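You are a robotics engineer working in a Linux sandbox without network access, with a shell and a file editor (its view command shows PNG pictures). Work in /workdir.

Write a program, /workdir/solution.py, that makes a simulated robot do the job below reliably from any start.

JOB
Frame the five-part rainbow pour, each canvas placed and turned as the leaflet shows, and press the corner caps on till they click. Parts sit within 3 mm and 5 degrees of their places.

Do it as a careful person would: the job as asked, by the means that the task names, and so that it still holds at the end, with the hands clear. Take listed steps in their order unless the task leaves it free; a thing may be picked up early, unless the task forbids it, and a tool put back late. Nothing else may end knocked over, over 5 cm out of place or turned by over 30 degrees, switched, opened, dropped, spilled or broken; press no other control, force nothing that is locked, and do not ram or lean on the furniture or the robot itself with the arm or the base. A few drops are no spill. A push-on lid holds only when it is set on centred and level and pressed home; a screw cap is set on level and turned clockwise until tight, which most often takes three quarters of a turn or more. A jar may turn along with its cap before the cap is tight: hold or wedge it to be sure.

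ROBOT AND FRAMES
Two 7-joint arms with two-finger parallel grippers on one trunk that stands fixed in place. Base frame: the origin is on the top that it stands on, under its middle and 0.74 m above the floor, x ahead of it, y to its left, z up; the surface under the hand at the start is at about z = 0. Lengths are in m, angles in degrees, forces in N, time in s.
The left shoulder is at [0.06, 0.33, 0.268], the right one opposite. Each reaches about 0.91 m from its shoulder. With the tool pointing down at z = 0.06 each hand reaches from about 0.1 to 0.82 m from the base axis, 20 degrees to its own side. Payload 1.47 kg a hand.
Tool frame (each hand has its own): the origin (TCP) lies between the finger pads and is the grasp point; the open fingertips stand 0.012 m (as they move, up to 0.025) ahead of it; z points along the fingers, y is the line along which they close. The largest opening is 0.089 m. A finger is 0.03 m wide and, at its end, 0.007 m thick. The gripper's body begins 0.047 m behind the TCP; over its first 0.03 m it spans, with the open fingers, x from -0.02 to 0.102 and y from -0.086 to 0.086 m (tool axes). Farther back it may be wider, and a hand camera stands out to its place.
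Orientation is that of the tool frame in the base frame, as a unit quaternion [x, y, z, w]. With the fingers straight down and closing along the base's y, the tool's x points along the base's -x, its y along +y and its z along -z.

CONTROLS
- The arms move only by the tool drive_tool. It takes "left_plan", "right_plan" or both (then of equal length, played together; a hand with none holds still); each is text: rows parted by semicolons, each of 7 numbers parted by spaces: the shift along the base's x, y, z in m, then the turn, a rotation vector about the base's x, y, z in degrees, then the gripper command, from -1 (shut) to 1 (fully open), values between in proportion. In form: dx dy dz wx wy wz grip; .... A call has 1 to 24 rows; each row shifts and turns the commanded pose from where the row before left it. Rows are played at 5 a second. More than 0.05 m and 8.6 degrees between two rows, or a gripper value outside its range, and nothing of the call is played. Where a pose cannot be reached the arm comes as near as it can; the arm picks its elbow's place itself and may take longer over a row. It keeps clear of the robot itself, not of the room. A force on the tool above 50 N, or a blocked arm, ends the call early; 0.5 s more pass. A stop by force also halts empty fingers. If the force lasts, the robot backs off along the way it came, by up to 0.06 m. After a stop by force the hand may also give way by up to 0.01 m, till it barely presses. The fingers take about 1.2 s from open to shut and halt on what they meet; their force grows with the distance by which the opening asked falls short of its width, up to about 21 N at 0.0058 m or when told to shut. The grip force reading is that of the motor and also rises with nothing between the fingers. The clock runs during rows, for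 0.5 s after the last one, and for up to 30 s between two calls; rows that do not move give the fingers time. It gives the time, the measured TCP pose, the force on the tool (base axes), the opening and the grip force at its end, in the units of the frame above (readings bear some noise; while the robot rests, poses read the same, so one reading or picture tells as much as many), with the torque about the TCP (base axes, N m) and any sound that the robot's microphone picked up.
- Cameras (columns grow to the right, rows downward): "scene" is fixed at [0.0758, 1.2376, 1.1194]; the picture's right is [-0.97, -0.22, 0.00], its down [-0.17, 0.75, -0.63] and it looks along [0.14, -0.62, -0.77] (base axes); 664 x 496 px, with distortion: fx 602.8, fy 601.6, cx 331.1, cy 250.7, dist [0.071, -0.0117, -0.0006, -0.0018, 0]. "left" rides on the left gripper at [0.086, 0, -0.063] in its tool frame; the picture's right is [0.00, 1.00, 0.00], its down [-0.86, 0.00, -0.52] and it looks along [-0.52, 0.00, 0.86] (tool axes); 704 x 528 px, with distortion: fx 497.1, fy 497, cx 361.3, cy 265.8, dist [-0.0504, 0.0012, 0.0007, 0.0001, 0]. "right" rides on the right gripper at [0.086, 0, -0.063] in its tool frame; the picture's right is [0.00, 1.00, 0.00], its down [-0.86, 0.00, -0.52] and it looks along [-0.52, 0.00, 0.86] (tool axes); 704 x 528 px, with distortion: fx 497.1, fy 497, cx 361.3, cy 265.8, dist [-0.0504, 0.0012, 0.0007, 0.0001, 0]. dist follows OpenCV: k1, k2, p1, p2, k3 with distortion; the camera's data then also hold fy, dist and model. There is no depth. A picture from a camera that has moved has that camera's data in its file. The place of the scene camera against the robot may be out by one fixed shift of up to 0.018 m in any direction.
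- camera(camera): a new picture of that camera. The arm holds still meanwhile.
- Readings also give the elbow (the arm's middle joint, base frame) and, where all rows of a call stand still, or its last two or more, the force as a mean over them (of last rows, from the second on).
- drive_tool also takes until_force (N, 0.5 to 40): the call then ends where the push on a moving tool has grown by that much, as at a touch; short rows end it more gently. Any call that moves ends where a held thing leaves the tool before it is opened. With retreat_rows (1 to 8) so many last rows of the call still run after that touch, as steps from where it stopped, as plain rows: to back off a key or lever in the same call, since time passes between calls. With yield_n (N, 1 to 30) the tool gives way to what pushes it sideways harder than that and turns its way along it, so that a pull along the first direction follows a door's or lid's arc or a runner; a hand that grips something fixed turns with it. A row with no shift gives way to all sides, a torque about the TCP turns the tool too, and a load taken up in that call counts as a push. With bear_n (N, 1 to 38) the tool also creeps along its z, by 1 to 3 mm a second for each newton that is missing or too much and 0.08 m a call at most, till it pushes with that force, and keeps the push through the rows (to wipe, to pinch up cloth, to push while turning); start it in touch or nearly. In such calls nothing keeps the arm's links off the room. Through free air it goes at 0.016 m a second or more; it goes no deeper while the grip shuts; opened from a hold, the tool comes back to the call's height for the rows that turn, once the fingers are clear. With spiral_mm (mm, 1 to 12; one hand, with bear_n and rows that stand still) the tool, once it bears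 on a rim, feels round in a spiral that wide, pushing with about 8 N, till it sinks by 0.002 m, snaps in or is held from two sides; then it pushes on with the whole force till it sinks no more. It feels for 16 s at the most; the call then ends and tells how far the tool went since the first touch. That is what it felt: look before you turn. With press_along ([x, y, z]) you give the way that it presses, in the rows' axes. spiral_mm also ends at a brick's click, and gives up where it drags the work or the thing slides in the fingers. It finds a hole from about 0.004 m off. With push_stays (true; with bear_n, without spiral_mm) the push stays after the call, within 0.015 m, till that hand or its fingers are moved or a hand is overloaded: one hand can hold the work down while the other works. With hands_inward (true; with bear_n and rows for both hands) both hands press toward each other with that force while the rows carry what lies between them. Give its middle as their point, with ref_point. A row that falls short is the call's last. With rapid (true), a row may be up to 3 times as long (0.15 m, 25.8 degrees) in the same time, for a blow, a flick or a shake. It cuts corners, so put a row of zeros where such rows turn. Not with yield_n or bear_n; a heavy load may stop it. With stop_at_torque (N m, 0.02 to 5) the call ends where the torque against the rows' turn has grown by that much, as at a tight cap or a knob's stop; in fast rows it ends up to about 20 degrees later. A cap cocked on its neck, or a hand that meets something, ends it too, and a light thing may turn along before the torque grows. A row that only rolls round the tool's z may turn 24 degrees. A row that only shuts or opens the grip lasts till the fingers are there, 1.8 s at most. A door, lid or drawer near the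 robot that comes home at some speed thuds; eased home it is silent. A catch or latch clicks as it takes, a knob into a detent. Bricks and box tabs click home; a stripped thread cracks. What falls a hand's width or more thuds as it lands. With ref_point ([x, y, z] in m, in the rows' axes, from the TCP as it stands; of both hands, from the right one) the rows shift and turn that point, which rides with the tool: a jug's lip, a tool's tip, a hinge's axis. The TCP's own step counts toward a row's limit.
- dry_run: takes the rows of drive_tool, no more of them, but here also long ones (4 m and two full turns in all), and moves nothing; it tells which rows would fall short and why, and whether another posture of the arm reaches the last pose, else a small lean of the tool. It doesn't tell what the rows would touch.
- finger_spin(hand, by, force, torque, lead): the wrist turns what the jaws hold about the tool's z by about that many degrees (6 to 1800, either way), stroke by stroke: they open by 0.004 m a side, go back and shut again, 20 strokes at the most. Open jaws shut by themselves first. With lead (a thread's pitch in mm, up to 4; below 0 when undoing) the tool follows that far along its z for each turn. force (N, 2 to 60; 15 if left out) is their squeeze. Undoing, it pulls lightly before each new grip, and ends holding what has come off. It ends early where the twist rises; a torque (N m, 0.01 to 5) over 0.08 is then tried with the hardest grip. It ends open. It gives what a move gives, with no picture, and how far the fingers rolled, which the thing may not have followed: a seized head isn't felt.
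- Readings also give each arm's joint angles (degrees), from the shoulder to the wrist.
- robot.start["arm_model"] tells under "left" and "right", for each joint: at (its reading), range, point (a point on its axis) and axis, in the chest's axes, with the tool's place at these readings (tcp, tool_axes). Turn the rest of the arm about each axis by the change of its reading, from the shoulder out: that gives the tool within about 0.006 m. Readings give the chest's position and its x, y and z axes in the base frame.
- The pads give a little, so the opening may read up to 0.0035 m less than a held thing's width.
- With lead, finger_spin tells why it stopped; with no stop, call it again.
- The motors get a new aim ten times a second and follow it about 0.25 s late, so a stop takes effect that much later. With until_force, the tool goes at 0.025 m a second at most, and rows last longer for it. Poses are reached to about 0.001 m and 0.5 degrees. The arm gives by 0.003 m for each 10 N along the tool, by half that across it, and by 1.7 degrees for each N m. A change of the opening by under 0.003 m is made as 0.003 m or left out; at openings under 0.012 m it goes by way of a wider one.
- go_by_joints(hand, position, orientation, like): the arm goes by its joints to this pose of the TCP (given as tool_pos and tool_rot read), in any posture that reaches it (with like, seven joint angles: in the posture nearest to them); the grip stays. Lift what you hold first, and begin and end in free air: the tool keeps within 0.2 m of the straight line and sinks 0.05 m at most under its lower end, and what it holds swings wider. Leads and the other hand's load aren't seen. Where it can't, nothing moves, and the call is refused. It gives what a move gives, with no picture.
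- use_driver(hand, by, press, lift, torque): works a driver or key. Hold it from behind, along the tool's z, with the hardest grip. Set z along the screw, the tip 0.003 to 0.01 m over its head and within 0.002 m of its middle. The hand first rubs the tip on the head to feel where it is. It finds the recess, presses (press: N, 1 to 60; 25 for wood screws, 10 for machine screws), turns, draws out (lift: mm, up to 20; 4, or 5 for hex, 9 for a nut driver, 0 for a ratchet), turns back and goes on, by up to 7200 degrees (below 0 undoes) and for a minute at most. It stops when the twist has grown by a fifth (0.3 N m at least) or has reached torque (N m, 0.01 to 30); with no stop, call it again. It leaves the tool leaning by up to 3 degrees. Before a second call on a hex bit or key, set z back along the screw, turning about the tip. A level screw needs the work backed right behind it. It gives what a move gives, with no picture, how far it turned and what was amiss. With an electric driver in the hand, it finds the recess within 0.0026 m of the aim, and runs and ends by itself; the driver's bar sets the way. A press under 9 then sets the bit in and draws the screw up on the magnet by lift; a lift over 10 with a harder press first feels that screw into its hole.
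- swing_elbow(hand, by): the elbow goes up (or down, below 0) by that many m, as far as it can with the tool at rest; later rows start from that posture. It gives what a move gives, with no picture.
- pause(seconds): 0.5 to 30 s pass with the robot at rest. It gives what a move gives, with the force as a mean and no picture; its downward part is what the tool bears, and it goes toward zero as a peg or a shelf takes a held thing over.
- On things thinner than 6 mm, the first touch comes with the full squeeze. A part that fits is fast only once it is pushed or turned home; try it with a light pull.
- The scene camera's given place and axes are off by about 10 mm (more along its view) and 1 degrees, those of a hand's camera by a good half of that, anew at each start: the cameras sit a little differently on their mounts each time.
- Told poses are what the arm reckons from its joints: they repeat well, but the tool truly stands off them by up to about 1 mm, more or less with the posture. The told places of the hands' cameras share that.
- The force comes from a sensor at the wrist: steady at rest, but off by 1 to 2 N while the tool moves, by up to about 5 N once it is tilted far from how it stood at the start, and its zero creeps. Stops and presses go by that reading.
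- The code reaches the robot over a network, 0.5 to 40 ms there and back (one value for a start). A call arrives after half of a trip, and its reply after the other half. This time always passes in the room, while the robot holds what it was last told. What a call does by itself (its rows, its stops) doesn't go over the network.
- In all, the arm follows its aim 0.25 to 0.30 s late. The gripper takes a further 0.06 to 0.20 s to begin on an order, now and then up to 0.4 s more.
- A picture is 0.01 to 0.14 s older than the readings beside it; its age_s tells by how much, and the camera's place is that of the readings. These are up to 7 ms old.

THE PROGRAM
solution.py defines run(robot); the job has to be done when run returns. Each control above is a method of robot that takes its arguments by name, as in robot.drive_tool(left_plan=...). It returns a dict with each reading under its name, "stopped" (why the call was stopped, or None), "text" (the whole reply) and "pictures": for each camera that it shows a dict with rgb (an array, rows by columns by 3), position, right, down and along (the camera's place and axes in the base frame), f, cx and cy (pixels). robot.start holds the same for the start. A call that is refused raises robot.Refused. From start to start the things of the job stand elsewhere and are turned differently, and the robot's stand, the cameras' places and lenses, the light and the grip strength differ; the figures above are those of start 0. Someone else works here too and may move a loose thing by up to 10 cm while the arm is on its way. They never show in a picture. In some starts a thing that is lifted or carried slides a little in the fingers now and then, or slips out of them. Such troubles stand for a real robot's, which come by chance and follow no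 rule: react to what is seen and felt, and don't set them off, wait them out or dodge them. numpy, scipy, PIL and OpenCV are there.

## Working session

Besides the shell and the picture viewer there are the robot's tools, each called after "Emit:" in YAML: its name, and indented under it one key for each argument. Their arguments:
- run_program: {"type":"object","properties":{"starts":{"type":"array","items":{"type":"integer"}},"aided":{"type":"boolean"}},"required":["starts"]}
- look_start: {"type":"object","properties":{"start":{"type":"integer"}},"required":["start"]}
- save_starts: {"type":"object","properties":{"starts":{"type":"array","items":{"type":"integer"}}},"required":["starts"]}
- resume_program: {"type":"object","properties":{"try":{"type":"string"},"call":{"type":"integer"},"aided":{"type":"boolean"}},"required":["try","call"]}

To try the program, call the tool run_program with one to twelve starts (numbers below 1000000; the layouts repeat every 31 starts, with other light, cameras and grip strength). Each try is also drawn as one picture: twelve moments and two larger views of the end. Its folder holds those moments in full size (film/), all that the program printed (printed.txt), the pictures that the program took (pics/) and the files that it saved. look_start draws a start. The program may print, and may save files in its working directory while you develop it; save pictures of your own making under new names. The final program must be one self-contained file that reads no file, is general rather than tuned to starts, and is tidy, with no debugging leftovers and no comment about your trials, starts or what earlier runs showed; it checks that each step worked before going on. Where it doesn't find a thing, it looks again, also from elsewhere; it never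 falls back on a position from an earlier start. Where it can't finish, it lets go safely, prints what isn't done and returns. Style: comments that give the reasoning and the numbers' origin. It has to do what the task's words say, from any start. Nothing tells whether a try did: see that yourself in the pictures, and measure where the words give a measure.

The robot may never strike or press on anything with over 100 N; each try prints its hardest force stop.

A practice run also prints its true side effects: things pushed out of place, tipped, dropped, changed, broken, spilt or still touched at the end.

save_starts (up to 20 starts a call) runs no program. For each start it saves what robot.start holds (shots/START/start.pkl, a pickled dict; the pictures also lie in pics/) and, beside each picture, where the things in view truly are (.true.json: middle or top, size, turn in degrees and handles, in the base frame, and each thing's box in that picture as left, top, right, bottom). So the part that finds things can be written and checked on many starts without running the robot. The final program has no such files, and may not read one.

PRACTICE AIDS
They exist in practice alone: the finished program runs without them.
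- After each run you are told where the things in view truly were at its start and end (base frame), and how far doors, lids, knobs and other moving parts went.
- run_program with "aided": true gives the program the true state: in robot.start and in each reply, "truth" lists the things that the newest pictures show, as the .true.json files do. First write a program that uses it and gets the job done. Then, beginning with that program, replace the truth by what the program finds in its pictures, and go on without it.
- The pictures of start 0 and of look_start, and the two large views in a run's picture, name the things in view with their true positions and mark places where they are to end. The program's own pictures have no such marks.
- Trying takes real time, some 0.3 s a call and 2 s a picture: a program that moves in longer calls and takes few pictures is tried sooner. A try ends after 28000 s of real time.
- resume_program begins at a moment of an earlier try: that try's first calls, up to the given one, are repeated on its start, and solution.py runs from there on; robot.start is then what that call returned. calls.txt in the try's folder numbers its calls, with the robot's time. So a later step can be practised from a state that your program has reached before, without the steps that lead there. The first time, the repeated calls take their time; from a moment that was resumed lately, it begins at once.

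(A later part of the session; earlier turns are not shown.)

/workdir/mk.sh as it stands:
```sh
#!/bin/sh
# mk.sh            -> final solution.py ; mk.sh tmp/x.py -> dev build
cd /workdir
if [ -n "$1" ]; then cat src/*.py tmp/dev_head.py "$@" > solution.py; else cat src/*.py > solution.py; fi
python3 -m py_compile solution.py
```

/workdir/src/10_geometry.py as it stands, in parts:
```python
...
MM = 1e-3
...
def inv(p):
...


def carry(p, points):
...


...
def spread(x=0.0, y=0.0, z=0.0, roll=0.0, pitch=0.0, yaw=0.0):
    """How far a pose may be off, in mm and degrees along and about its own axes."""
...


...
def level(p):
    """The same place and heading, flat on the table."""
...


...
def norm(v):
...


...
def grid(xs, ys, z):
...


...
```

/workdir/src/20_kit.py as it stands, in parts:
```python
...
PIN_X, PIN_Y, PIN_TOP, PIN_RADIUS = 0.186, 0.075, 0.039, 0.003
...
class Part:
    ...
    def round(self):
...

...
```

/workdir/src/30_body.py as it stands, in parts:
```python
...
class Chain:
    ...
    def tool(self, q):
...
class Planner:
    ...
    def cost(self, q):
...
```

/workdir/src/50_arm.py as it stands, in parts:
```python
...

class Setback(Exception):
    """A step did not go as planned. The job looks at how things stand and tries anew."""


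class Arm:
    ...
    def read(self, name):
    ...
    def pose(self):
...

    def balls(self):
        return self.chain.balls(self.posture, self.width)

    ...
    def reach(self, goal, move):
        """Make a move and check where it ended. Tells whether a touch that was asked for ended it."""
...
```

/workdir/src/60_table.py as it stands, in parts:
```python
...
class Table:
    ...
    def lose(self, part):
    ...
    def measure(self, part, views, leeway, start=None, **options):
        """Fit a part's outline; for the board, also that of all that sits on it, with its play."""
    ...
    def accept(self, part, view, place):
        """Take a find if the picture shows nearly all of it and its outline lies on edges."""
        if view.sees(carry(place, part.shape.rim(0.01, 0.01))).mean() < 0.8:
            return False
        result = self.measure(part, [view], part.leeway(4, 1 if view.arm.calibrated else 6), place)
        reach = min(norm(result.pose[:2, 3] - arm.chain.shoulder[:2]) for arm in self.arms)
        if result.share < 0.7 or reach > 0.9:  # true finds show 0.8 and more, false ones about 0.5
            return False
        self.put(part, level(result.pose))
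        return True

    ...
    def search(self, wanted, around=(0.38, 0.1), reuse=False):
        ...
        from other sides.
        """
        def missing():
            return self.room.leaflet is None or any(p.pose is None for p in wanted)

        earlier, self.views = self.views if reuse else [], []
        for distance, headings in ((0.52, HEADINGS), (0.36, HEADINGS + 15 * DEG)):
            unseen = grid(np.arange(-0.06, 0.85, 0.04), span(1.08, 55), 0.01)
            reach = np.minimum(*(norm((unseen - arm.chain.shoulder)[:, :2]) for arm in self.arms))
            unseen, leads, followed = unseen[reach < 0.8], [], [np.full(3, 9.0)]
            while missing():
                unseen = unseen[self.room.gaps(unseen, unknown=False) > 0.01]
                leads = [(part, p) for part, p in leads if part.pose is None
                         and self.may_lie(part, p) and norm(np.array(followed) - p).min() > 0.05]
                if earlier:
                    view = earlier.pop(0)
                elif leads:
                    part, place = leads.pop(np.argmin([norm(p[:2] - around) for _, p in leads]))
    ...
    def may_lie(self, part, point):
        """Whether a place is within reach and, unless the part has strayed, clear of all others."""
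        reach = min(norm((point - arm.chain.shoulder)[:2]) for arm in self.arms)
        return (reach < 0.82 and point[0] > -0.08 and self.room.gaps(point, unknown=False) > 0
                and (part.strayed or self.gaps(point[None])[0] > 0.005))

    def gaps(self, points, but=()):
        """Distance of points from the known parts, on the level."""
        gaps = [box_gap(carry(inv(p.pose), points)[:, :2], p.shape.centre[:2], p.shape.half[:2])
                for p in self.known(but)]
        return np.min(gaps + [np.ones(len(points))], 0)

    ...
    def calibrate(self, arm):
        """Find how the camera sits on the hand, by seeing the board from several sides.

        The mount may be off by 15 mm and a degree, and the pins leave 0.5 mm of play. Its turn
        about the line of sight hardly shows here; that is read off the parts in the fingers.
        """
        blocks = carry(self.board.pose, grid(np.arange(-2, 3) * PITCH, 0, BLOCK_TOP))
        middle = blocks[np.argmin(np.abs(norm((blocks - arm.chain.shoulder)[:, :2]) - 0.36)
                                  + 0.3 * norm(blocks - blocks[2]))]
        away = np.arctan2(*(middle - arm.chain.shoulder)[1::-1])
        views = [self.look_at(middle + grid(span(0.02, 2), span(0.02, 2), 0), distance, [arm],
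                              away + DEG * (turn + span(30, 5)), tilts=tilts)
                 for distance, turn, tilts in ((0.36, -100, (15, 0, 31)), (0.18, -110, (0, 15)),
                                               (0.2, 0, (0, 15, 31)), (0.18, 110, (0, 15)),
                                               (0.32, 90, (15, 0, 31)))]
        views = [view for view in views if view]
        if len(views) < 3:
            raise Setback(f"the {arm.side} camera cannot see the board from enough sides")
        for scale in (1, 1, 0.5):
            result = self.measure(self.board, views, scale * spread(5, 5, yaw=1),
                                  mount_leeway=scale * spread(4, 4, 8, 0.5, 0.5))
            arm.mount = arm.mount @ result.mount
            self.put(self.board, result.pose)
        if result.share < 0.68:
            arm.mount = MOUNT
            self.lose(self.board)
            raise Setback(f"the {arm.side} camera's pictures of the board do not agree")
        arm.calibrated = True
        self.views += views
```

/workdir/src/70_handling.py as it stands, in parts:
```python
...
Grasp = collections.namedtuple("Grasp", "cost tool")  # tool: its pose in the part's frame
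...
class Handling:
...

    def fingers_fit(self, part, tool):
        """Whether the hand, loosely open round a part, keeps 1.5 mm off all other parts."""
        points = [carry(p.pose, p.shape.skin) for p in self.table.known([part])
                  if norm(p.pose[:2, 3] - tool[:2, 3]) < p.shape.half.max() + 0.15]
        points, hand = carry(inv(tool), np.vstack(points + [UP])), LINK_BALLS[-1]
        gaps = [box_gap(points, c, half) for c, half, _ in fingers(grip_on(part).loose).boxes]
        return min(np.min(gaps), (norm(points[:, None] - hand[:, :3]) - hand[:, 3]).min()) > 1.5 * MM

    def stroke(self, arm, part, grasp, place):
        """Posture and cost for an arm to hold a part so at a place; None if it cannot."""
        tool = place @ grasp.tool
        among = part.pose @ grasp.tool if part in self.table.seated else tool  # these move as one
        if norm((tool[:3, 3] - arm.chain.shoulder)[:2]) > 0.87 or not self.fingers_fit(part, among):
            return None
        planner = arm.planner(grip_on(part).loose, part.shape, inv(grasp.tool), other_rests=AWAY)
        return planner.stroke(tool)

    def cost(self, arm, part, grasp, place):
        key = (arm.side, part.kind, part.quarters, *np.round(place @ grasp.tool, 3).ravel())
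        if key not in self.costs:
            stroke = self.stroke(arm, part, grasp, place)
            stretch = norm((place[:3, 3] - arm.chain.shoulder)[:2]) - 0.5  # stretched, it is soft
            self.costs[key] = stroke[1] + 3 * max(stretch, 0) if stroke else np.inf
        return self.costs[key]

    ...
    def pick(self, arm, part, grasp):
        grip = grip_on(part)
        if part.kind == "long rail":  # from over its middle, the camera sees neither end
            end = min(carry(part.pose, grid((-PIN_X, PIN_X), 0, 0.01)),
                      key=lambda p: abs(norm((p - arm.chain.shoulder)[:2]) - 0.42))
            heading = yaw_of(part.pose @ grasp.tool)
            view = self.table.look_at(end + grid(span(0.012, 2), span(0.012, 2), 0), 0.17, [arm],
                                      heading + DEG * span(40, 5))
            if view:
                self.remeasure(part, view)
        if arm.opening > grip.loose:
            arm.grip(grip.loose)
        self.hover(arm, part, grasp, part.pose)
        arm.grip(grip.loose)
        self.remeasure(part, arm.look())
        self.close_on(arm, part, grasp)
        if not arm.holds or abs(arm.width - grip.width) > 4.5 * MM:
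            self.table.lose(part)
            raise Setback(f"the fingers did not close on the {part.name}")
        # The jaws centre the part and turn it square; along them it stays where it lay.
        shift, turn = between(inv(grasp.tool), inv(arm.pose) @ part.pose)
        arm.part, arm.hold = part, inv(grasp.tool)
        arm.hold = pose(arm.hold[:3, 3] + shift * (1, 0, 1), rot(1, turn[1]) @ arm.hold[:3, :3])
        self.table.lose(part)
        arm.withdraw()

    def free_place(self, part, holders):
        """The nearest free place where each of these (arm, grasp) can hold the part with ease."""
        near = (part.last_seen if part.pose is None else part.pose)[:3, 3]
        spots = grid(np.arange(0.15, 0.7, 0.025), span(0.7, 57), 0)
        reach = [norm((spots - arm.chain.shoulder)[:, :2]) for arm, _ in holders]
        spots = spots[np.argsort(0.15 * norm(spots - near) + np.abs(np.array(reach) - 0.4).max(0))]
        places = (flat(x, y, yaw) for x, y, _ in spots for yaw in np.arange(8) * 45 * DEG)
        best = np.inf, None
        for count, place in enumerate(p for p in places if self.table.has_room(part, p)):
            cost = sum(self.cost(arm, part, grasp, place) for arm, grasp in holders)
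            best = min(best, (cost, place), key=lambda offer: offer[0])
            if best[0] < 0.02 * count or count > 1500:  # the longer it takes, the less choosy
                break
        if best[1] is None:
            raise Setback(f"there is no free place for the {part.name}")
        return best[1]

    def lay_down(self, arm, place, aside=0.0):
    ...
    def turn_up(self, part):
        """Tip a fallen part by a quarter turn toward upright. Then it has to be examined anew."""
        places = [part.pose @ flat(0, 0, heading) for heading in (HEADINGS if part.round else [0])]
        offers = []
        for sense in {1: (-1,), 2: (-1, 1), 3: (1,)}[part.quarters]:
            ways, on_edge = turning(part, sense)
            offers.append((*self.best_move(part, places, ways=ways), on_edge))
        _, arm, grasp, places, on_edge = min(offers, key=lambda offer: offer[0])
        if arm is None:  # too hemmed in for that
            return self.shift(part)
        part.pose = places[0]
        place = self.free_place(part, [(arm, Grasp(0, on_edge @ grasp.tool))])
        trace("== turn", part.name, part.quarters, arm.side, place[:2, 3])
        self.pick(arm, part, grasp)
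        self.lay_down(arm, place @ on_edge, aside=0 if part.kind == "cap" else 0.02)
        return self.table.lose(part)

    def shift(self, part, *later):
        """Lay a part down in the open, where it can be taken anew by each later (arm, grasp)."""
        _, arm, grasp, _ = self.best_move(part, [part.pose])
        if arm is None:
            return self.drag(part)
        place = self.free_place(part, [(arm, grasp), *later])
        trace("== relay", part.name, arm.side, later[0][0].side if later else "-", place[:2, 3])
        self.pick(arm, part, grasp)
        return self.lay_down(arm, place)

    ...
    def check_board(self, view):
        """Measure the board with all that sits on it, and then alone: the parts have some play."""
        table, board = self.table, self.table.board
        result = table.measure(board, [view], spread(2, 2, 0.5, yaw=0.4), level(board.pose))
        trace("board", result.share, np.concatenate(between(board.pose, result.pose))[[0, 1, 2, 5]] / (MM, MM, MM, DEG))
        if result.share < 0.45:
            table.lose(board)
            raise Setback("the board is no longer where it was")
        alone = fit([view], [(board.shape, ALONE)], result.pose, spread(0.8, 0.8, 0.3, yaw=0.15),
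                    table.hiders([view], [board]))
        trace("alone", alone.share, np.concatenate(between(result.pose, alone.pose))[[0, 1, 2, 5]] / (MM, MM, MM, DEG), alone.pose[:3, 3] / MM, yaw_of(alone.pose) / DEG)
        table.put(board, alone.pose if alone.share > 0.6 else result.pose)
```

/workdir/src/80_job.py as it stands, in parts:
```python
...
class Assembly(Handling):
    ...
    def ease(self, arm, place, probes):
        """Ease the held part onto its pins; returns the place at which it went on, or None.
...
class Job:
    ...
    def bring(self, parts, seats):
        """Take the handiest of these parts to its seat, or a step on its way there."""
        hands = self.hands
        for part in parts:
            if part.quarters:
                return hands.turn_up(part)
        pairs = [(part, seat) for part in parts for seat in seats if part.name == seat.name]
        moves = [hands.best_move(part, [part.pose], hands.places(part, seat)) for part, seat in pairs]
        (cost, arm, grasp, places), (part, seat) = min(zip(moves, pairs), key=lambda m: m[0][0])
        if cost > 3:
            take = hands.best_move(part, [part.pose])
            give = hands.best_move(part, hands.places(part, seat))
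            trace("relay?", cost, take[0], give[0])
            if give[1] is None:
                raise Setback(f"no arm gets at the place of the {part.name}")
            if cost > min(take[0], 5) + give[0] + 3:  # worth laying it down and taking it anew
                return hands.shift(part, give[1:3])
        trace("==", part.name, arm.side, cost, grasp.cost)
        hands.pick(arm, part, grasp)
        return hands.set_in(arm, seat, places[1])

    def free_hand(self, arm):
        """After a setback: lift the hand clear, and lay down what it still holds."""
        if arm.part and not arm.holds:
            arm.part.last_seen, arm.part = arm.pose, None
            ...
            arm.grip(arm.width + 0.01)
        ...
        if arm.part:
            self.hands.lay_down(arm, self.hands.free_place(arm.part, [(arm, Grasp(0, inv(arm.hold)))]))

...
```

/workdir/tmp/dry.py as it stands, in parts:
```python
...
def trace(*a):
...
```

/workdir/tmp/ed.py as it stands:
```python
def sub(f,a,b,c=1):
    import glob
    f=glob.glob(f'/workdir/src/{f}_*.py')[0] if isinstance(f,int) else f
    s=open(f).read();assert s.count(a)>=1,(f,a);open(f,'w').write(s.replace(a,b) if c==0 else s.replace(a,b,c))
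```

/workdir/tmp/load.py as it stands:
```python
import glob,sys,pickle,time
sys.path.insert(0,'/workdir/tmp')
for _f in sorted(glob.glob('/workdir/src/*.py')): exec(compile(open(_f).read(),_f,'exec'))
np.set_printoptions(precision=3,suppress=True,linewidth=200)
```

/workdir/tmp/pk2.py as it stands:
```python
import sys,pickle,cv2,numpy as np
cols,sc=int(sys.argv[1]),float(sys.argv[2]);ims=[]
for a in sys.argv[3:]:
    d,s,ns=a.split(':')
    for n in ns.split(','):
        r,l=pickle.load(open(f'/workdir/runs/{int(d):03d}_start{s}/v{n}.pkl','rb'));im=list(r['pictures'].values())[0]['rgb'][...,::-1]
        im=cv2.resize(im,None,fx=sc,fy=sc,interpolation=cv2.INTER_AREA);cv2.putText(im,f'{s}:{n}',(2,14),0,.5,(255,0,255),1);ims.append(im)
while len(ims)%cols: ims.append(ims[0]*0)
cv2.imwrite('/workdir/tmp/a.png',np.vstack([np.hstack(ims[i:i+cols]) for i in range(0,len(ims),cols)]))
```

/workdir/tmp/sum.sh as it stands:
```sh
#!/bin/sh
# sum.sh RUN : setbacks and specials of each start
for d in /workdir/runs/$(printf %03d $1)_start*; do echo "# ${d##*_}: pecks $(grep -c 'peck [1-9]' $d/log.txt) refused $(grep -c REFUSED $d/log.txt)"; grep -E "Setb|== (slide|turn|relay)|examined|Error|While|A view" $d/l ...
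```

```bash
cd /workdir; ls -d runs/03[5-9]*; tmp/sum.sh 35 130 60 | uniq -c | cut -c4-
```

```text
runs/035_start4
   1 # start4: pecks 5 refused 1
   1 v3 examined 0.97 3 [394.88 261.9 -0.37] 93.87 0.31
   1 v3 == turn long rail 3 left [0.45 0.15]
   1 v10 examined 0.97 0 [434.58 149.48 -0.84] -89.82 0.17
   1 ! the board is no longer where it was
   1 v34 == slide right [20. 10. 0.] 0.00
```

```bash
cd /workdir; cat tmp/sum.sh; grep -B22 -A6 "board is no longer" runs/035_start4/log.txt | cut -c1-140;  grep -B8 -A3 "board is no longer" runs/034_start1/log.txt | cut -c1-140
```

```text
#!/bin/sh
# sum.sh RUN : setbacks and specials of each start
for d in /workdir/runs/$(printf %03d $1)_start*; do echo "# ${d##*_}: pecks $(grep -c 'peck [1-9]' $d/log.txt) refused $(grep -c REFUSED $d/log.txt)"; grep -E "Setb|== (slide|turn|relay)|examined|Error|While|A view" $d/log.txt | sed 's/  */ /g;s/\[ /[/g;s/ \]/]/g;s/Setback: /! /;s/stopped (.* hand): //' | cut -c1-${2:-70} | uniq -c | sed 's/^ *1 //;s/^ *//' | head -${3:-10}; done
resumed from /workdir/runs/034_start4/states.pkl
   v-1 advance call 0 t 327.90
   v-1 == drag long rail left [34.88 -2.9   0.  ] 0.00
   v-1 advance call 6 t 339.60
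   v3 match long rail [399.82 263.1   -2.81] 0.43 [1.   1.   1.   0.89 1.   0.83 1.  ]
   v3 attitudes [0.51 0.54 0.41 0.97]
   v3 examined 0.97 3 [394.88 261.9   -0.37] 93.87 0.31
   v3 advance call 17 t 360.60
   v3 == turn long rail 3 left [0.45 0.15]
   REFUSED go_by_joints [0.4  0.11 0.15] [ 39.  11.  28. 154.  80. -52.  68.] from [20.6, -7.8, 18.7, 144.8, 40.8, 9.3, -3.9] it found no wa
   v6 hold 1.00 [ 0.   -0.3   0.87  0.   -0.08 -0.  ]
   v6 advance call 40 t 394.00
   v10 match long rail [434.35 150.29  -0.99] 0.00 [1. 1. 1. 1. 1. 1. 1.]
   v10 attitudes [0.97 0.47 0.62 0.56]
   v10 examined 0.97 0 [434.58 149.48  -0.84] -89.82 0.17
   v10 advance call 51 t 408.60
   v10 relay? 3.41 0.01 3.04
   v10 == long rail right 3.41 2.70
   v13 hold 1.00 [ 0.02 -0.23  0.05  0.    0.09  0.01]
   v13 board 0.22 [-5.17  0.86 -0.86  0.18]
Setback: the board is no longer where it was
   v13 advance call 67 t 433.80
   v14 hold 0.98 [ 0.07  0.06  0.17  0.   -0.15  0.  ]
   v15 relay? 3.23 0.00 3.21
   v15 == long rail right 3.23 2.70
   v18 hold 1.00 [ 0.81 -0.24  1.96  0.   -0.06 -0.  ]
   v18 board 0.80 [0.47 0.25 0.04 0.1 ]
   v176 board 0.91 [-0.02 -0.34 -0.15  0.14]
   v176 alone 0.68 [-0.14  0.17 -0.03 -0.09] [269.12 271.58   0.35] -92.58
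   v176 seat short rail 1.00 [ 0.16 -0.13  0.16  0.    0.    0.21]
   v176 advance call 1034 t 1417.00
   v176 relay? 5.56 3.21 0.24
   v176 == short rail left 5.56 1.75
   v178 hold 0.90 [ 0.34  0.59  0.12 -0.05 -0.04 -0.55]
   v178 board 0.35 [ 1.83 -1.14 -0.2  -0.1 ]
Setback: the board is no longer where it was
   v178 advance call 1054 t 1445.10
   v179 hold 0.94 [-0.21 -0.04  0.16 -0.   -0.12 -0.03]
   v181 == short rail left 0.27 0.00
```

Emit:
resume_program:
  try: "034_start8"
  call: 255
  aided: true

```text
start 8: the program ran to its end; ended at 823 s after 339 calls; force stops 0; side effects: none; picture: runs/036_start8/film.png
truly, at the start (base frame, m): frame backboard middle [0.305, 0.2, 0.02], turned -90.0 degrees; red mini canvas middle [0.526, -0.191, 0.008], turned -167.0 degrees; yellow mini canvas middle [0.166, 0.43, 0.008], turned -177.0 degrees; green mini canvas middle [0.331, -0.109, 0.008], turned -114.0 degrees; blue mini canvas middle [0.298, 0.684, 0.008], turned 121.0 degrees; purple mini canvas middle [0.391, 0.476, 0.008], turned 101.0 degrees; long frame rail middle [0.421, 0.207, 0.01], turned 89.0 degrees; short frame rail middle [0.523, 0.517, 0.01], turned -81.0 degrees; long frame rail middle [0.474, 0.211, 0.01], turned -90.0 degrees; short frame rail middle [0.347, -0.028, 0.01], turned -6.0 degrees; corner cap middle [0.241, -0.223, 0.008], turned -97.0 degrees; corner cap middle [0.432, -0.202, 0.008], turned 164.0 degrees; corner cap middle [0.141, -0.158, 0.008], turned -51.0 degrees; corner cap middle [0.475, -0.024, 0.008], turned -11.0 degrees; frame leaflet middle [0.656, 0.149, 0.133], turned -90.0 degrees; masking tape middle [0.72, -0.36, 0.013], turned -70.0 degrees
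truly, at the end (base frame, m): frame backboard middle [0.31, 0.212, 0.02], turned -90.0 degrees; red mini canvas middle [0.309, 0.348, 0.019], turned -90.0 degrees; yellow mini canvas middle [0.31, 0.28, 0.019], turned -90.0 degrees; green mini canvas middle [0.31, 0.212, 0.019], turned -90.0 degrees; blue mini canvas middle [0.311, 0.144, 0.019], turned -90.0 degrees; purple mini canvas middle [0.311, 0.076, 0.019], turned -90.0 degrees; long frame rail middle [0.234, 0.212, 0.021], turned 90.0 degrees; short frame rail middle [0.312, 0.027, 0.021], turned 0.0 degrees; long frame rail middle [0.385, 0.213, 0.021], turned -90.0 degrees; short frame rail middle [0.308, 0.398, 0.021], turned 0.0 degrees; corner cap middle [0.233, 0.398, 0.039], turned -94.0 degrees; corner cap middle [0.386, 0.027, 0.039], turned -128.0 degrees; corner cap middle [0.383, 0.399, 0.039], turned 69.0 degrees; corner cap middle [0.236, 0.026, 0.039], turned -152.0 degrees
resumed from /workdir/runs/034_start8/states.pkl
Setback: the board is no longer where it was
Setback: left arm: stopped (left hand): the held thing left the tool; the commanded pose is now the measured o
Setback: the left arm cannot get at the cap
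The frame is finished. cpu 38
```

```bash
cd /workdir; grep -v "peck\|hold\|board\|alone\|advance\|press\|seat\|pin\|down\|above\|slid" runs/036_start8/log.txt | cut -c1-140
```

```text
resumed from /workdir/runs/034_start8/states.pkl
   v-1 == turn short rail 3 left [ 0.17 -0.07]
   v5 match short rail [170.72 -79.54  -1.25] 0.03 [0.93 0.93 1.   0.94 1.   0.94 1.  ]
   v5 attitudes [0.43 0.66 0.3  0.51]
   v5 examined 0.66 1 [173.58 -76.48  -1.98] -49.26 0.52
   v5 == turn short rail 1 right [ 0.4  -0.12]
   v11 match short rail [ 399.57 -107.87    0.  ] 0.00 [1. 1. 1. 1. 1. 1. 1.]
   v11 attitudes [0.98 0.53 0.48 0.51]
   v11 examined 0.98 0 [ 399.98 -108.97   -0.35] -179.70 0.94
   v11 == short rail left 0.43 0.00
   v15 == short rail left 0.21 0.00
   v22 == cap right 0.02 0.00
   v27 == cap left 0.07 0.00
Setback: left arm: stopped (left hand): the held thing left the tool; the commanded pose is now the measured one
   v32 match cap [196.58   7.9   -2.72] 0.00 [1. 1. 1.]
   v32 attitudes [0.47 0.52 0.46 0.57 0.39 0.81 0.79 0.32 0.53 0.58 0.38 0.52 0.47 0.44]
   v32 examined 0.81 1 [197.35   6.94  -1.15] 170.30 1.42
   v32 == relay cap left - [ 0.25 -0.03]
   v34 == relay cap left - [ 0.25 -0.03]
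Setback: the left arm cannot get at the cap
   v36 == turn cap 1 left [ 0.25 -0.03]
   v42 match cap [255.97 -32.44   0.47] 0.00 [1. 1. 1.]
   v42 attitudes [0.84 0.83 0.44 0.45 0.47 0.43 0.43 0.45 0.38 0.45 0.43 0.47 0.39 0.49]
   v42 examined 0.84 0 [253.61 -33.15  -0.96] -116.54 0.18
   v42 == cap left 0.04 0.00
   v47 == cap left 0.19 0.00
   v52 == cap left 1.49 0.90
The frame is finished.
```

```bash
cd /workdir && sed -i 's/(slide|turn|relay)/(slide|turn|relay|drag)/' tmp/sum.sh; cat > tmp/bd.py <<'E'
import pickle,sys,glob
for d in sys.argv[1:]:
  for f in sorted(glob.glob(f'/workdir/runs/{d}*')):
    last=None;o=[]
    for n in range(400):
        try: r,l=pickle.load(open(f'{f}/v{n}.pkl','rb'))
        except FileNotFoundError: break
        for t in r.get('truth') or []:
            if 'board' in t['name']:
                c=(round(t['centre'][0]*1000),round(t['centre'][1]*1000),round(t['yaw']))
                if last is None or max(abs(a-b) for a,b in zip(c,last))>1: o.append(f'v{n}:{c}');last=c
    print(f.split('/')[-1],*o)
E
python3 tmp/bd.py 034 035 036; head -12 runs/036_start8/log.txt | cut -c1-150; sed -n 1,18p runs/036_start8/moves.txt | cut -c1-150; grep -A12 "v32 examined" runs/036_start8/log.txt | cut -c1-150;  python3 tmp/pk2.py 4 .45 36:8:0,1,2,3,33,34,35,36
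```

```text
034_start1 v0:(272, 272, -93)
034_start12 v0:(305, -38, -90)
034_start13 v0:(327, 215, -89)
034_start4 v0:(252, 212, -91)
034_start7 v0:(357, 209, -135)
034_start8 v0:(305, 200, -90)
035_start4 v0:(252, 212, -91) v7:(238, 214, -94) v36:(255, 223, -93)
036_start8 v0:(305, 200, -90) v2:(310, 212, -90)
resumed from /workdir/runs/034_start8/states.pkl
   v-1 advance call 0 t 322.70
   v-1 == turn short rail 3 left [ 0.17 -0.07]
   v1 hold 0.98 [ 0.16 -0.11  0.24  0.01  0.03 -0.01]
   v1 advance call 16 t 344.60
   v5 match short rail [170.72 -79.54  -1.25] 0.03 [0.93 0.93 1.   0.94 1.   0.94 1.  ]
   v5 attitudes [0.43 0.66 0.3  0.51]
   v5 examined 0.66 1 [173.58 -76.48  -1.98] -49.26 0.52
   v5 advance call 30 t 366.70
   v5 == turn short rail 1 right [ 0.4  -0.12]
   v7 hold 0.99 [-0.12  0.05  0.64 -0.   -0.12  0.01]
   v7 advance call 45 t 389.60
1 324.9 drive l [0.4378, 0.0458, 0.2119] w 0.0247 g 0.2 F [-0.2, 0.2, 0.3]  
2 327.3 go_by l [0.4363, 0.0766, 0.1264] w 0.0247 g 0.1 F [-0.1, -0.1, 0.5]  
4 328.5 drive l [0.4146, 0.0777, 0.0859] w 0.0247 g 0.0 F [-0.1, 0.0, 0.3]  
5 330.0 drive l [0.4147, 0.0776, 0.0614] w 0.0247 g 0.1 F [-0.1, -0.1, 0.2]  
6 331.2 drive l [0.4147, 0.0775, 0.0614] w 0.0201 g 23.9 F [0.0, 0.0, 0.3]  
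7 332.7 drive l [0.4366, 0.079, 0.126] w 0.0201 g 24.0 F [-0.3, 0.1, -0.2]  
8 333.6 go_by l [0.4361, 0.0792, 0.1759] w 0.0201 g 24.2 F [-0.2, -0.1, -0.1]  
9 335.2 go_by l [0.3354, 0.0265, 0.1265] w 0.0201 g 23.6 F [-0.3, 0.2, 0.1]  
10 336.7 go_by l [0.2541, 0.0048, 0.0954] w 0.0201 g 23.8 F [-0.3, 0.2, -0.2]  
12 338.3 drive l [0.1954, -0.0542, 0.0508] w 0.0201 g 24.0 F [-0.1, 0.3, 0.0]  
13 339.8 drive l [0.1952, -0.0548, 0.0395] w 0.0201 g 24.0 F [-0.2, 0.0, 0.2]  stopped in row 5 (left hand): the force on the tool changed by as much
14 340.7 drive l [0.1939, -0.0558, 0.0403] w 0.0243 g 0.0 F [-1.9, -4.1, 2.0]  
15 342.6 drive l [0.2074, -0.0419, 0.0459] w 0.0243 g 0.1 F [-2.1, -4.9, -0.1]  
16 344.6 drive l [0.2682, 0.0188, 0.1111] w 0.0251 g 0.0 F [-0.1, 0.2, 0.2]  
17 346.7 go_by l [0.2313, 0.009, 0.4324] w 0.0251 g 0.0 F [0.2, 0.1, 0.4]  
18 348.4 drive l [0.2311, 0.0088, 0.432] w 0.0885 g 0.1 F [0.0, 0.0, 0.4]  
20 350.5 go_by l [0.2816, -0.0936, 0.3508] w 0.0885 g 0.0 F [-0.3, 0.1, 0.4]  
21 352.1 go_by l [0.2839, -0.1409, 0.1696] w 0.0885 g 0.0 F [-0.4, 0.0, 0.5]  
   v32 examined 0.81 1 [197.35   6.94  -1.15] 170.30 1.42
   v32 advance call 172 t 578.70
   v32 == relay cap left - [ 0.25 -0.03]
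   v34 hold 0.71 [ 0.28 -0.07 -0.1   0.    0.   -0.  ]
   v34 slid 0.87 [ 1.27 -0.09 -1.06  0.   -0.04 -0.  ]
   v34 advance call 185 t 599.60
   v34 == relay cap left - [ 0.25 -0.03]
Setback: the left arm cannot get at the cap
   v35 advance call 191 t 606.00
   v36 hold 0.88 [-0.34 -0.3   0.09 -0.   -0.    0.  ]
   v36 == turn cap 1 left [ 0.25 -0.03]
   v38 hold 0.39 [-0.01  0.03 -0.02 -0.    0.    0.  ]
   v38 slid 0.95 [ 3.24 -0.14 -2.25  0.    1.56  0.  ]
```

View /workdir/tmp/a.png

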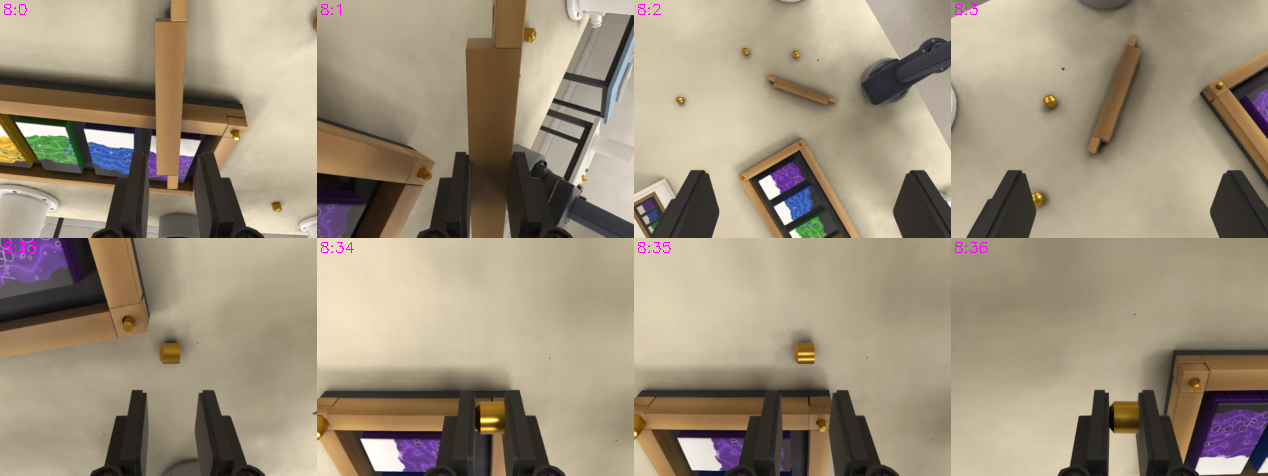

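```bash
cd /workdir; sed -n 1,92p src/30_body.py
```

```text
# ---------------------------------------------------------------- the robot's body
# Link offsets and joint ranges are those of robot.start["arm_model"]; the ranges are 5 degrees
# short of the true ones, so that a straight stroke from a planned posture still has room.

UPPER_ARM = np.array([0.0525, 0, 0.293])
FOREARM = np.array([-0.0775, 0, 0.3425])
WRIST = np.array([-0.076, 0, 0.247])
RANGES = DEG * np.array([(-170, 170), (-111, 113), (-170, 170), (32, 176), (-170, 170),
                         (-90, 173), (-170, 170)])

# Balls (x, y, z, radius) that cover each link of the right arm, as its pictures show it.
# The left arm is its mirror image.
LINK_BALLS = [np.array(balls) for balls in (
    [(0, 0, -.07, .048), (0, 0, 0, .05), (0, .04, 0, .05)],
    [(0, .075, 0, .05), (0, .07, .06, .04), (0, .04, .115, .045), (0, 0, .16, .047)],
    [(-.05, 0, -.08, .047), (-.025, 0, -.04, .047), (0, 0, 0, .05), (0, -.035, 0, .048)],
    [(0, -.065, 0, .045), (-.03, -.065, .05, .038), (-.06, -.04, .1, .042), (-.0775, 0, .15, .045)],
    [(0, 0, -.14, .043), (0, .02, -.09, .042), (0, .055, -.05, .036), (0, .06, 0, .04)],
    [(0, 0, 0, .044), (0, -.03, 0, .042), (-.076, 0, -.02, .042), (-.076, 0, .03, .042),
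     (-.076, 0, .08, .042)],
    [(0, 0, -.125, .043), (0, .02, -.09, .036), (0, -.02, -.09, .036), (.055, 0, -.11, .016),
     (.09, 0, -.075, .024)])]
RADII = np.append(np.concatenate(LINK_BALLS)[:, 3], (.024, .024, .018, .018))  # knuckles, fingers
NEAR_SHOULDER, NEAR_HAND = slice(0, 7), slice(17, None)

# What never moves, as upright cylinders (x, y, radius, foot, top): the two arms' flanges and
# columns; the mast's foot, its bracket, the mast, which leans back a little, and its head.
POSTS = np.array([(.06, .33, .064, 0, .02), (.06, .33, .055, 0, .2), (.06, -.33, .064, 0, .02),
                  (.06, -.33, .055, 0, .2), (0, 0, .047, 0, .1), (.04, 0, .033, .08, .125),
                  (-.06, 0, .04, .08, .15), (0, 0, .025, .1, .35), (-.015, 0, .03, .35, .9),
                  (0, 0, .12, .88, 1.3)])
BASES = np.array([(0.06, 0.33), (0.06, -0.33)])

OPEN = 0.0889
FINGERS_DOWN = rot(1, np.pi)
MOUNT = pose((0.086, 0, -0.063), rot(1, -31.14 * DEG) @ rot(2, 90 * DEG))  # camera on the tool


def fingertip(opening):
    """How far the tips stand ahead of the TCP: the fingers swing on links 55 mm long."""
    return np.sqrt(0.055 ** 2 - (0.0355 - (OPEN - opening) / 2) ** 2) - 0.030


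def fingers(opening):
    """Both fingers in the tool's frame; they thicken in two steps from the tip up."""
    tip = fingertip(opening)
    return Shape([((0, s * (opening + thick) / 2, tip - (low + high) / 2),
                   (0.015, thick / 2, (high - low) / 2), 0) for s in (-1, 1)
                  for low, high, thick in ((0, .017, .007), (.017, .036, .013), (.036, .07, .03))])


class Chain:
    """Kinematics of one arm. A posture is its 7 joint angles; most methods take many at once."""

    def __init__(self, side):
        self.outward = 1 if side == "left" else -1
        self.shoulder = np.array([0.06, 0.33 * self.outward, 0.268])
        self.signs = np.array([-self.outward, 1] * 3 + [-self.outward])  # posture to readings

    def links(self, q):
        place, turn, out = self.shoulder + 0 * q[..., :3], np.eye(3), []
        for k, offset in enumerate((0, 0, UPPER_ARM, 0, FOREARM, 0, WRIST)):
            before, turn = turn, turn @ rot(2 - k % 2, q[..., k] + np.pi * (k == 6))
            if k in (2, 4, 6):
                place = place + (turn if k == 2 else before) @ offset
            out.append((place, turn))
        return out

    def tool(self, q):
        return pose(*self.links(q)[-1])

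    def balls(self, q, opening, load=()):
        """Centres of the balls that cover the arm, followed by the points of what it holds."""
        jaws = [(0, s * (opening / 2 + out), z) for out, z in ((.018, -.055), (.008, -.015))
                for s in (-1, 1)]
        local = [b[:, :3] * (1, -self.outward, 1) for b in LINK_BALLS]
        local[-1] = np.vstack([local[-1], jaws, np.reshape(load, (-1, 3))])
        return np.concatenate([place[..., None, :] + points @ np.swapaxes(turn, -1, -2)
                               for (place, turn), points in zip(self.links(q), local)], -2)

    def postures(self, tool):
        """Postures that reach a pose, the easiest first.

        With joint 7 given, the wrist's place is known, its distance from the shoulder gives the
        elbow's bend, and the forearm has to stand square to joint 6. Joint 7 is stepped round
        from where the arm lies in one upright plane.
        """
        square = tool[:3, :3].T @ np.cross(UP, tool[:3, 3] - self.shoulder)
        steps = np.concatenate([np.arange(-180, 180, 4.0), (-2, -1, 1, 2, 178, 179, -179, -178)])
        q7 = wrap(np.arctan2(-square[0], -square[1]) + steps * DEG)
```

```bash
cd /workdir && cat > tmp/p.py <<'E'
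exec(open('tmp/ed.py').read())
sub(70,'''    def fingers_fit(self, part, tool):
        """Whether the hand, loosely open round a part, keeps 1.5 mm off all other parts."""''','''    def hand_gap(self, part, tool):
        """How far the hand, loosely open round a part, keeps off all other parts."""''')
sub(70,"- hand[:, 3]).min()) > 1.5 * MM","- hand[:, 3]).min())")
sub(70,'''        if norm((tool[:3, 3] - arm.chain.shoulder)[:2]) > 0.87 or not self.fingers_fit(part, among):''','''        if arm.distance(tool[:3, 3]) > 0.87 or self.hand_gap(part, among) < 1.5 * MM:''')
sub(50,'''    def balls(self):''','''    def distance(self, points):
        """Of points from the shoulder, on the level."""
        return norm((points - self.chain.shoulder)[..., :2])

    def balls(self):''')
sub(70,"stretch = norm((place[:3, 3] - arm.chain.shoulder)[:2]) - 0.5","stretch = arm.distance(place[:3, 3]) - 0.5")
sub(70,'''            end = min(carry(part.pose, grid((-PIN_X, PIN_X), 0, 0.01)),
                      key=lambda p: abs(norm((p - arm.chain.shoulder)[:2]) - 0.42))
''','''            ends = carry(part.pose, grid((-PIN_X, PIN_X), 0, 0.01))
            end = ends[np.argmin(np.abs(arm.distance(ends) - HANDY))]
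''')
sub(60,"reach = min(norm(result.pose[:2, 3] - arm.chain.shoulder[:2]) for arm in self.arms)\n        if result.share < 0.7 or reach > 0.9:  # true finds show 0.8 and more, false ones about 0.5","if result.share < 0.7 or self.reach(result.pose[:3, 3]) > 0.9:  # false finds show about 0.5")
sub(60,'''            reach = np.minimum(*(norm((unseen - arm.chain.shoulder)[:, :2]) for arm in self.arms))
            unseen, leads, followed = unseen[reach < 0.8],''','''            unseen, leads, followed = unseen[self.reach(unseen) < 0.8],''')
sub(60,'''        reach = min(norm((point - arm.chain.shoulder)[:2]) for arm in self.arms)
        return (reach < 0.82 and point[0]''','''        return (self.reach(point) < 0.82 and point[0]''')
sub(60,'''    def gaps(self, points, but=()):''','''    def reach(self, points):
        return np.minimum(*(arm.distance(points) for arm in self.arms))

    def gaps(self, points, but=()):''')
sub(60,'''np.argmin(np.abs(norm((blocks - arm.chain.shoulder)[:, :2]) - 0.36)
                                  + 0.3 * norm(blocks - blocks[2]))]''','''np.argmin(np.abs(arm.distance(blocks) - 0.36) + 0.3 * norm(blocks - blocks[2]))]''')
sub(50,'''

class Setback(Exception):''','''HANDY = 0.4  # the distance from its shoulder at which a hand works most freely


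class Setback(Exception):''')
sub(70,'''        """The nearest free place where each of these (arm, grasp) can hold the part with ease."""''','''        """The nearest free place where each (arm, grasps) holds the part with ease and with room."""''')
sub(70,'''        reach = [norm((spots - arm.chain.shoulder)[:, :2]) for arm, _ in holders]
        spots = spots[np.argsort(0.15 * norm(spots - near) + np.abs(np.array(reach) - 0.4).max(0))]''','''        reach = np.array([arm.distance(spots) for arm, _ in holders])
        spots = spots[np.argsort(0.15 * norm(spots - near) + np.abs(reach - HANDY).max(0))]''')
sub(70,'''            cost = sum(self.cost(arm, part, grasp, place) for arm, grasp in holders)
''','''            cost = sum(min(120 * max(0.045 - self.hand_gap(part, place @ grasp.tool), 0)
                           + self.cost(arm, part, grasp, place) for grasp in ways)
                       for arm, ways in holders)
''')
sub(70,"[(arm, Grasp(0, on_edge @ grasp.tool))]","[(arm, [Grasp(0, on_edge @ grasp.tool)])]")
sub(70,"            return self.shift(part)\n","            return self.shift(part, [way for way in ways if way.cost == 0])\n")
sub(70,'''    def shift(self, part, *later):
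        """Lay a part down in the open, where it can be taken anew by each later (arm, grasp)."""''','''    def shift(self, part, ways, taker=None):
        """Lay a part down in the open, where it can be taken anew in one of these ways."""''')
sub(70,'''[(arm, grasp), *later])
        trace("== relay", part.name, arm.side, later[0][0].side if later else "-", place[:2, 3])''','''[(arm, [grasp]), (taker or arm, ways)])
        trace("== relay", part.name, arm.side, (taker or arm).side, place[:2, 3], grasp.cost)''')
sub(80,"hands.shift(part, give[1:3])","hands.shift(part, [give[2]], give[1])")
sub(80,'''            self.hands.lay_down(arm, self.hands.free_place(arm.part, [(arm, Grasp(0, inv(arm.hold)))]))''','''            place = self.hands.free_place(arm.part, [(arm, [Grasp(0, inv(arm.hold))])])
            self.hands.lay_down(arm, place)''')
sub(70,'''        if result.share < 0.45:
            table.lose(board)''','''        if result.share < 0.6:  # it may have been pushed
            pushed = table.measure(board, [view], spread(7, 7, 0.5, yaw=2), level(board.pose))
            trace("pushed", pushed.share)
            result = pushed if pushed.share > 0.72 else result
        if result.share < 0.45:
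            table.lose(board)''')
E
python3 tmp/p.py; ./mk.sh tmp/e_job.py;  python3 tmp/dry.py 4 24 26 | sed 's/flip, //g' | cut -c1-200
```

```text
4 cpu23/4 long  l3.6, RELAY short r>l, SLIDE r 20,0, [1/18>1/18 z12], [2/59>1/61 z13], [2/25>2/25 z13], [45/67>2/82 z14], press l3.2/0.0 r0.16, flip
24 cpu30/4 RELAY yello l>l, long  r6.1, longoff2.7, short l4.2, SLIDE r 130,-69, [2/39>1/39 z12], [4/29>1/30 z12], [28/61>17/59 z13], press l3.4/0.0 r0.16, cap l3.7, [2/48>2/48 z18]
26 cpu15/3 long  l3.9, [2/45>1/44 z12], [7/33>2/33 z12], [2/69>2/62 z15], RELAY cap r>l, [0/49>0/49 z9], [26/55>2/71 z14], press l3.2/0.0 r0.18, flip
```

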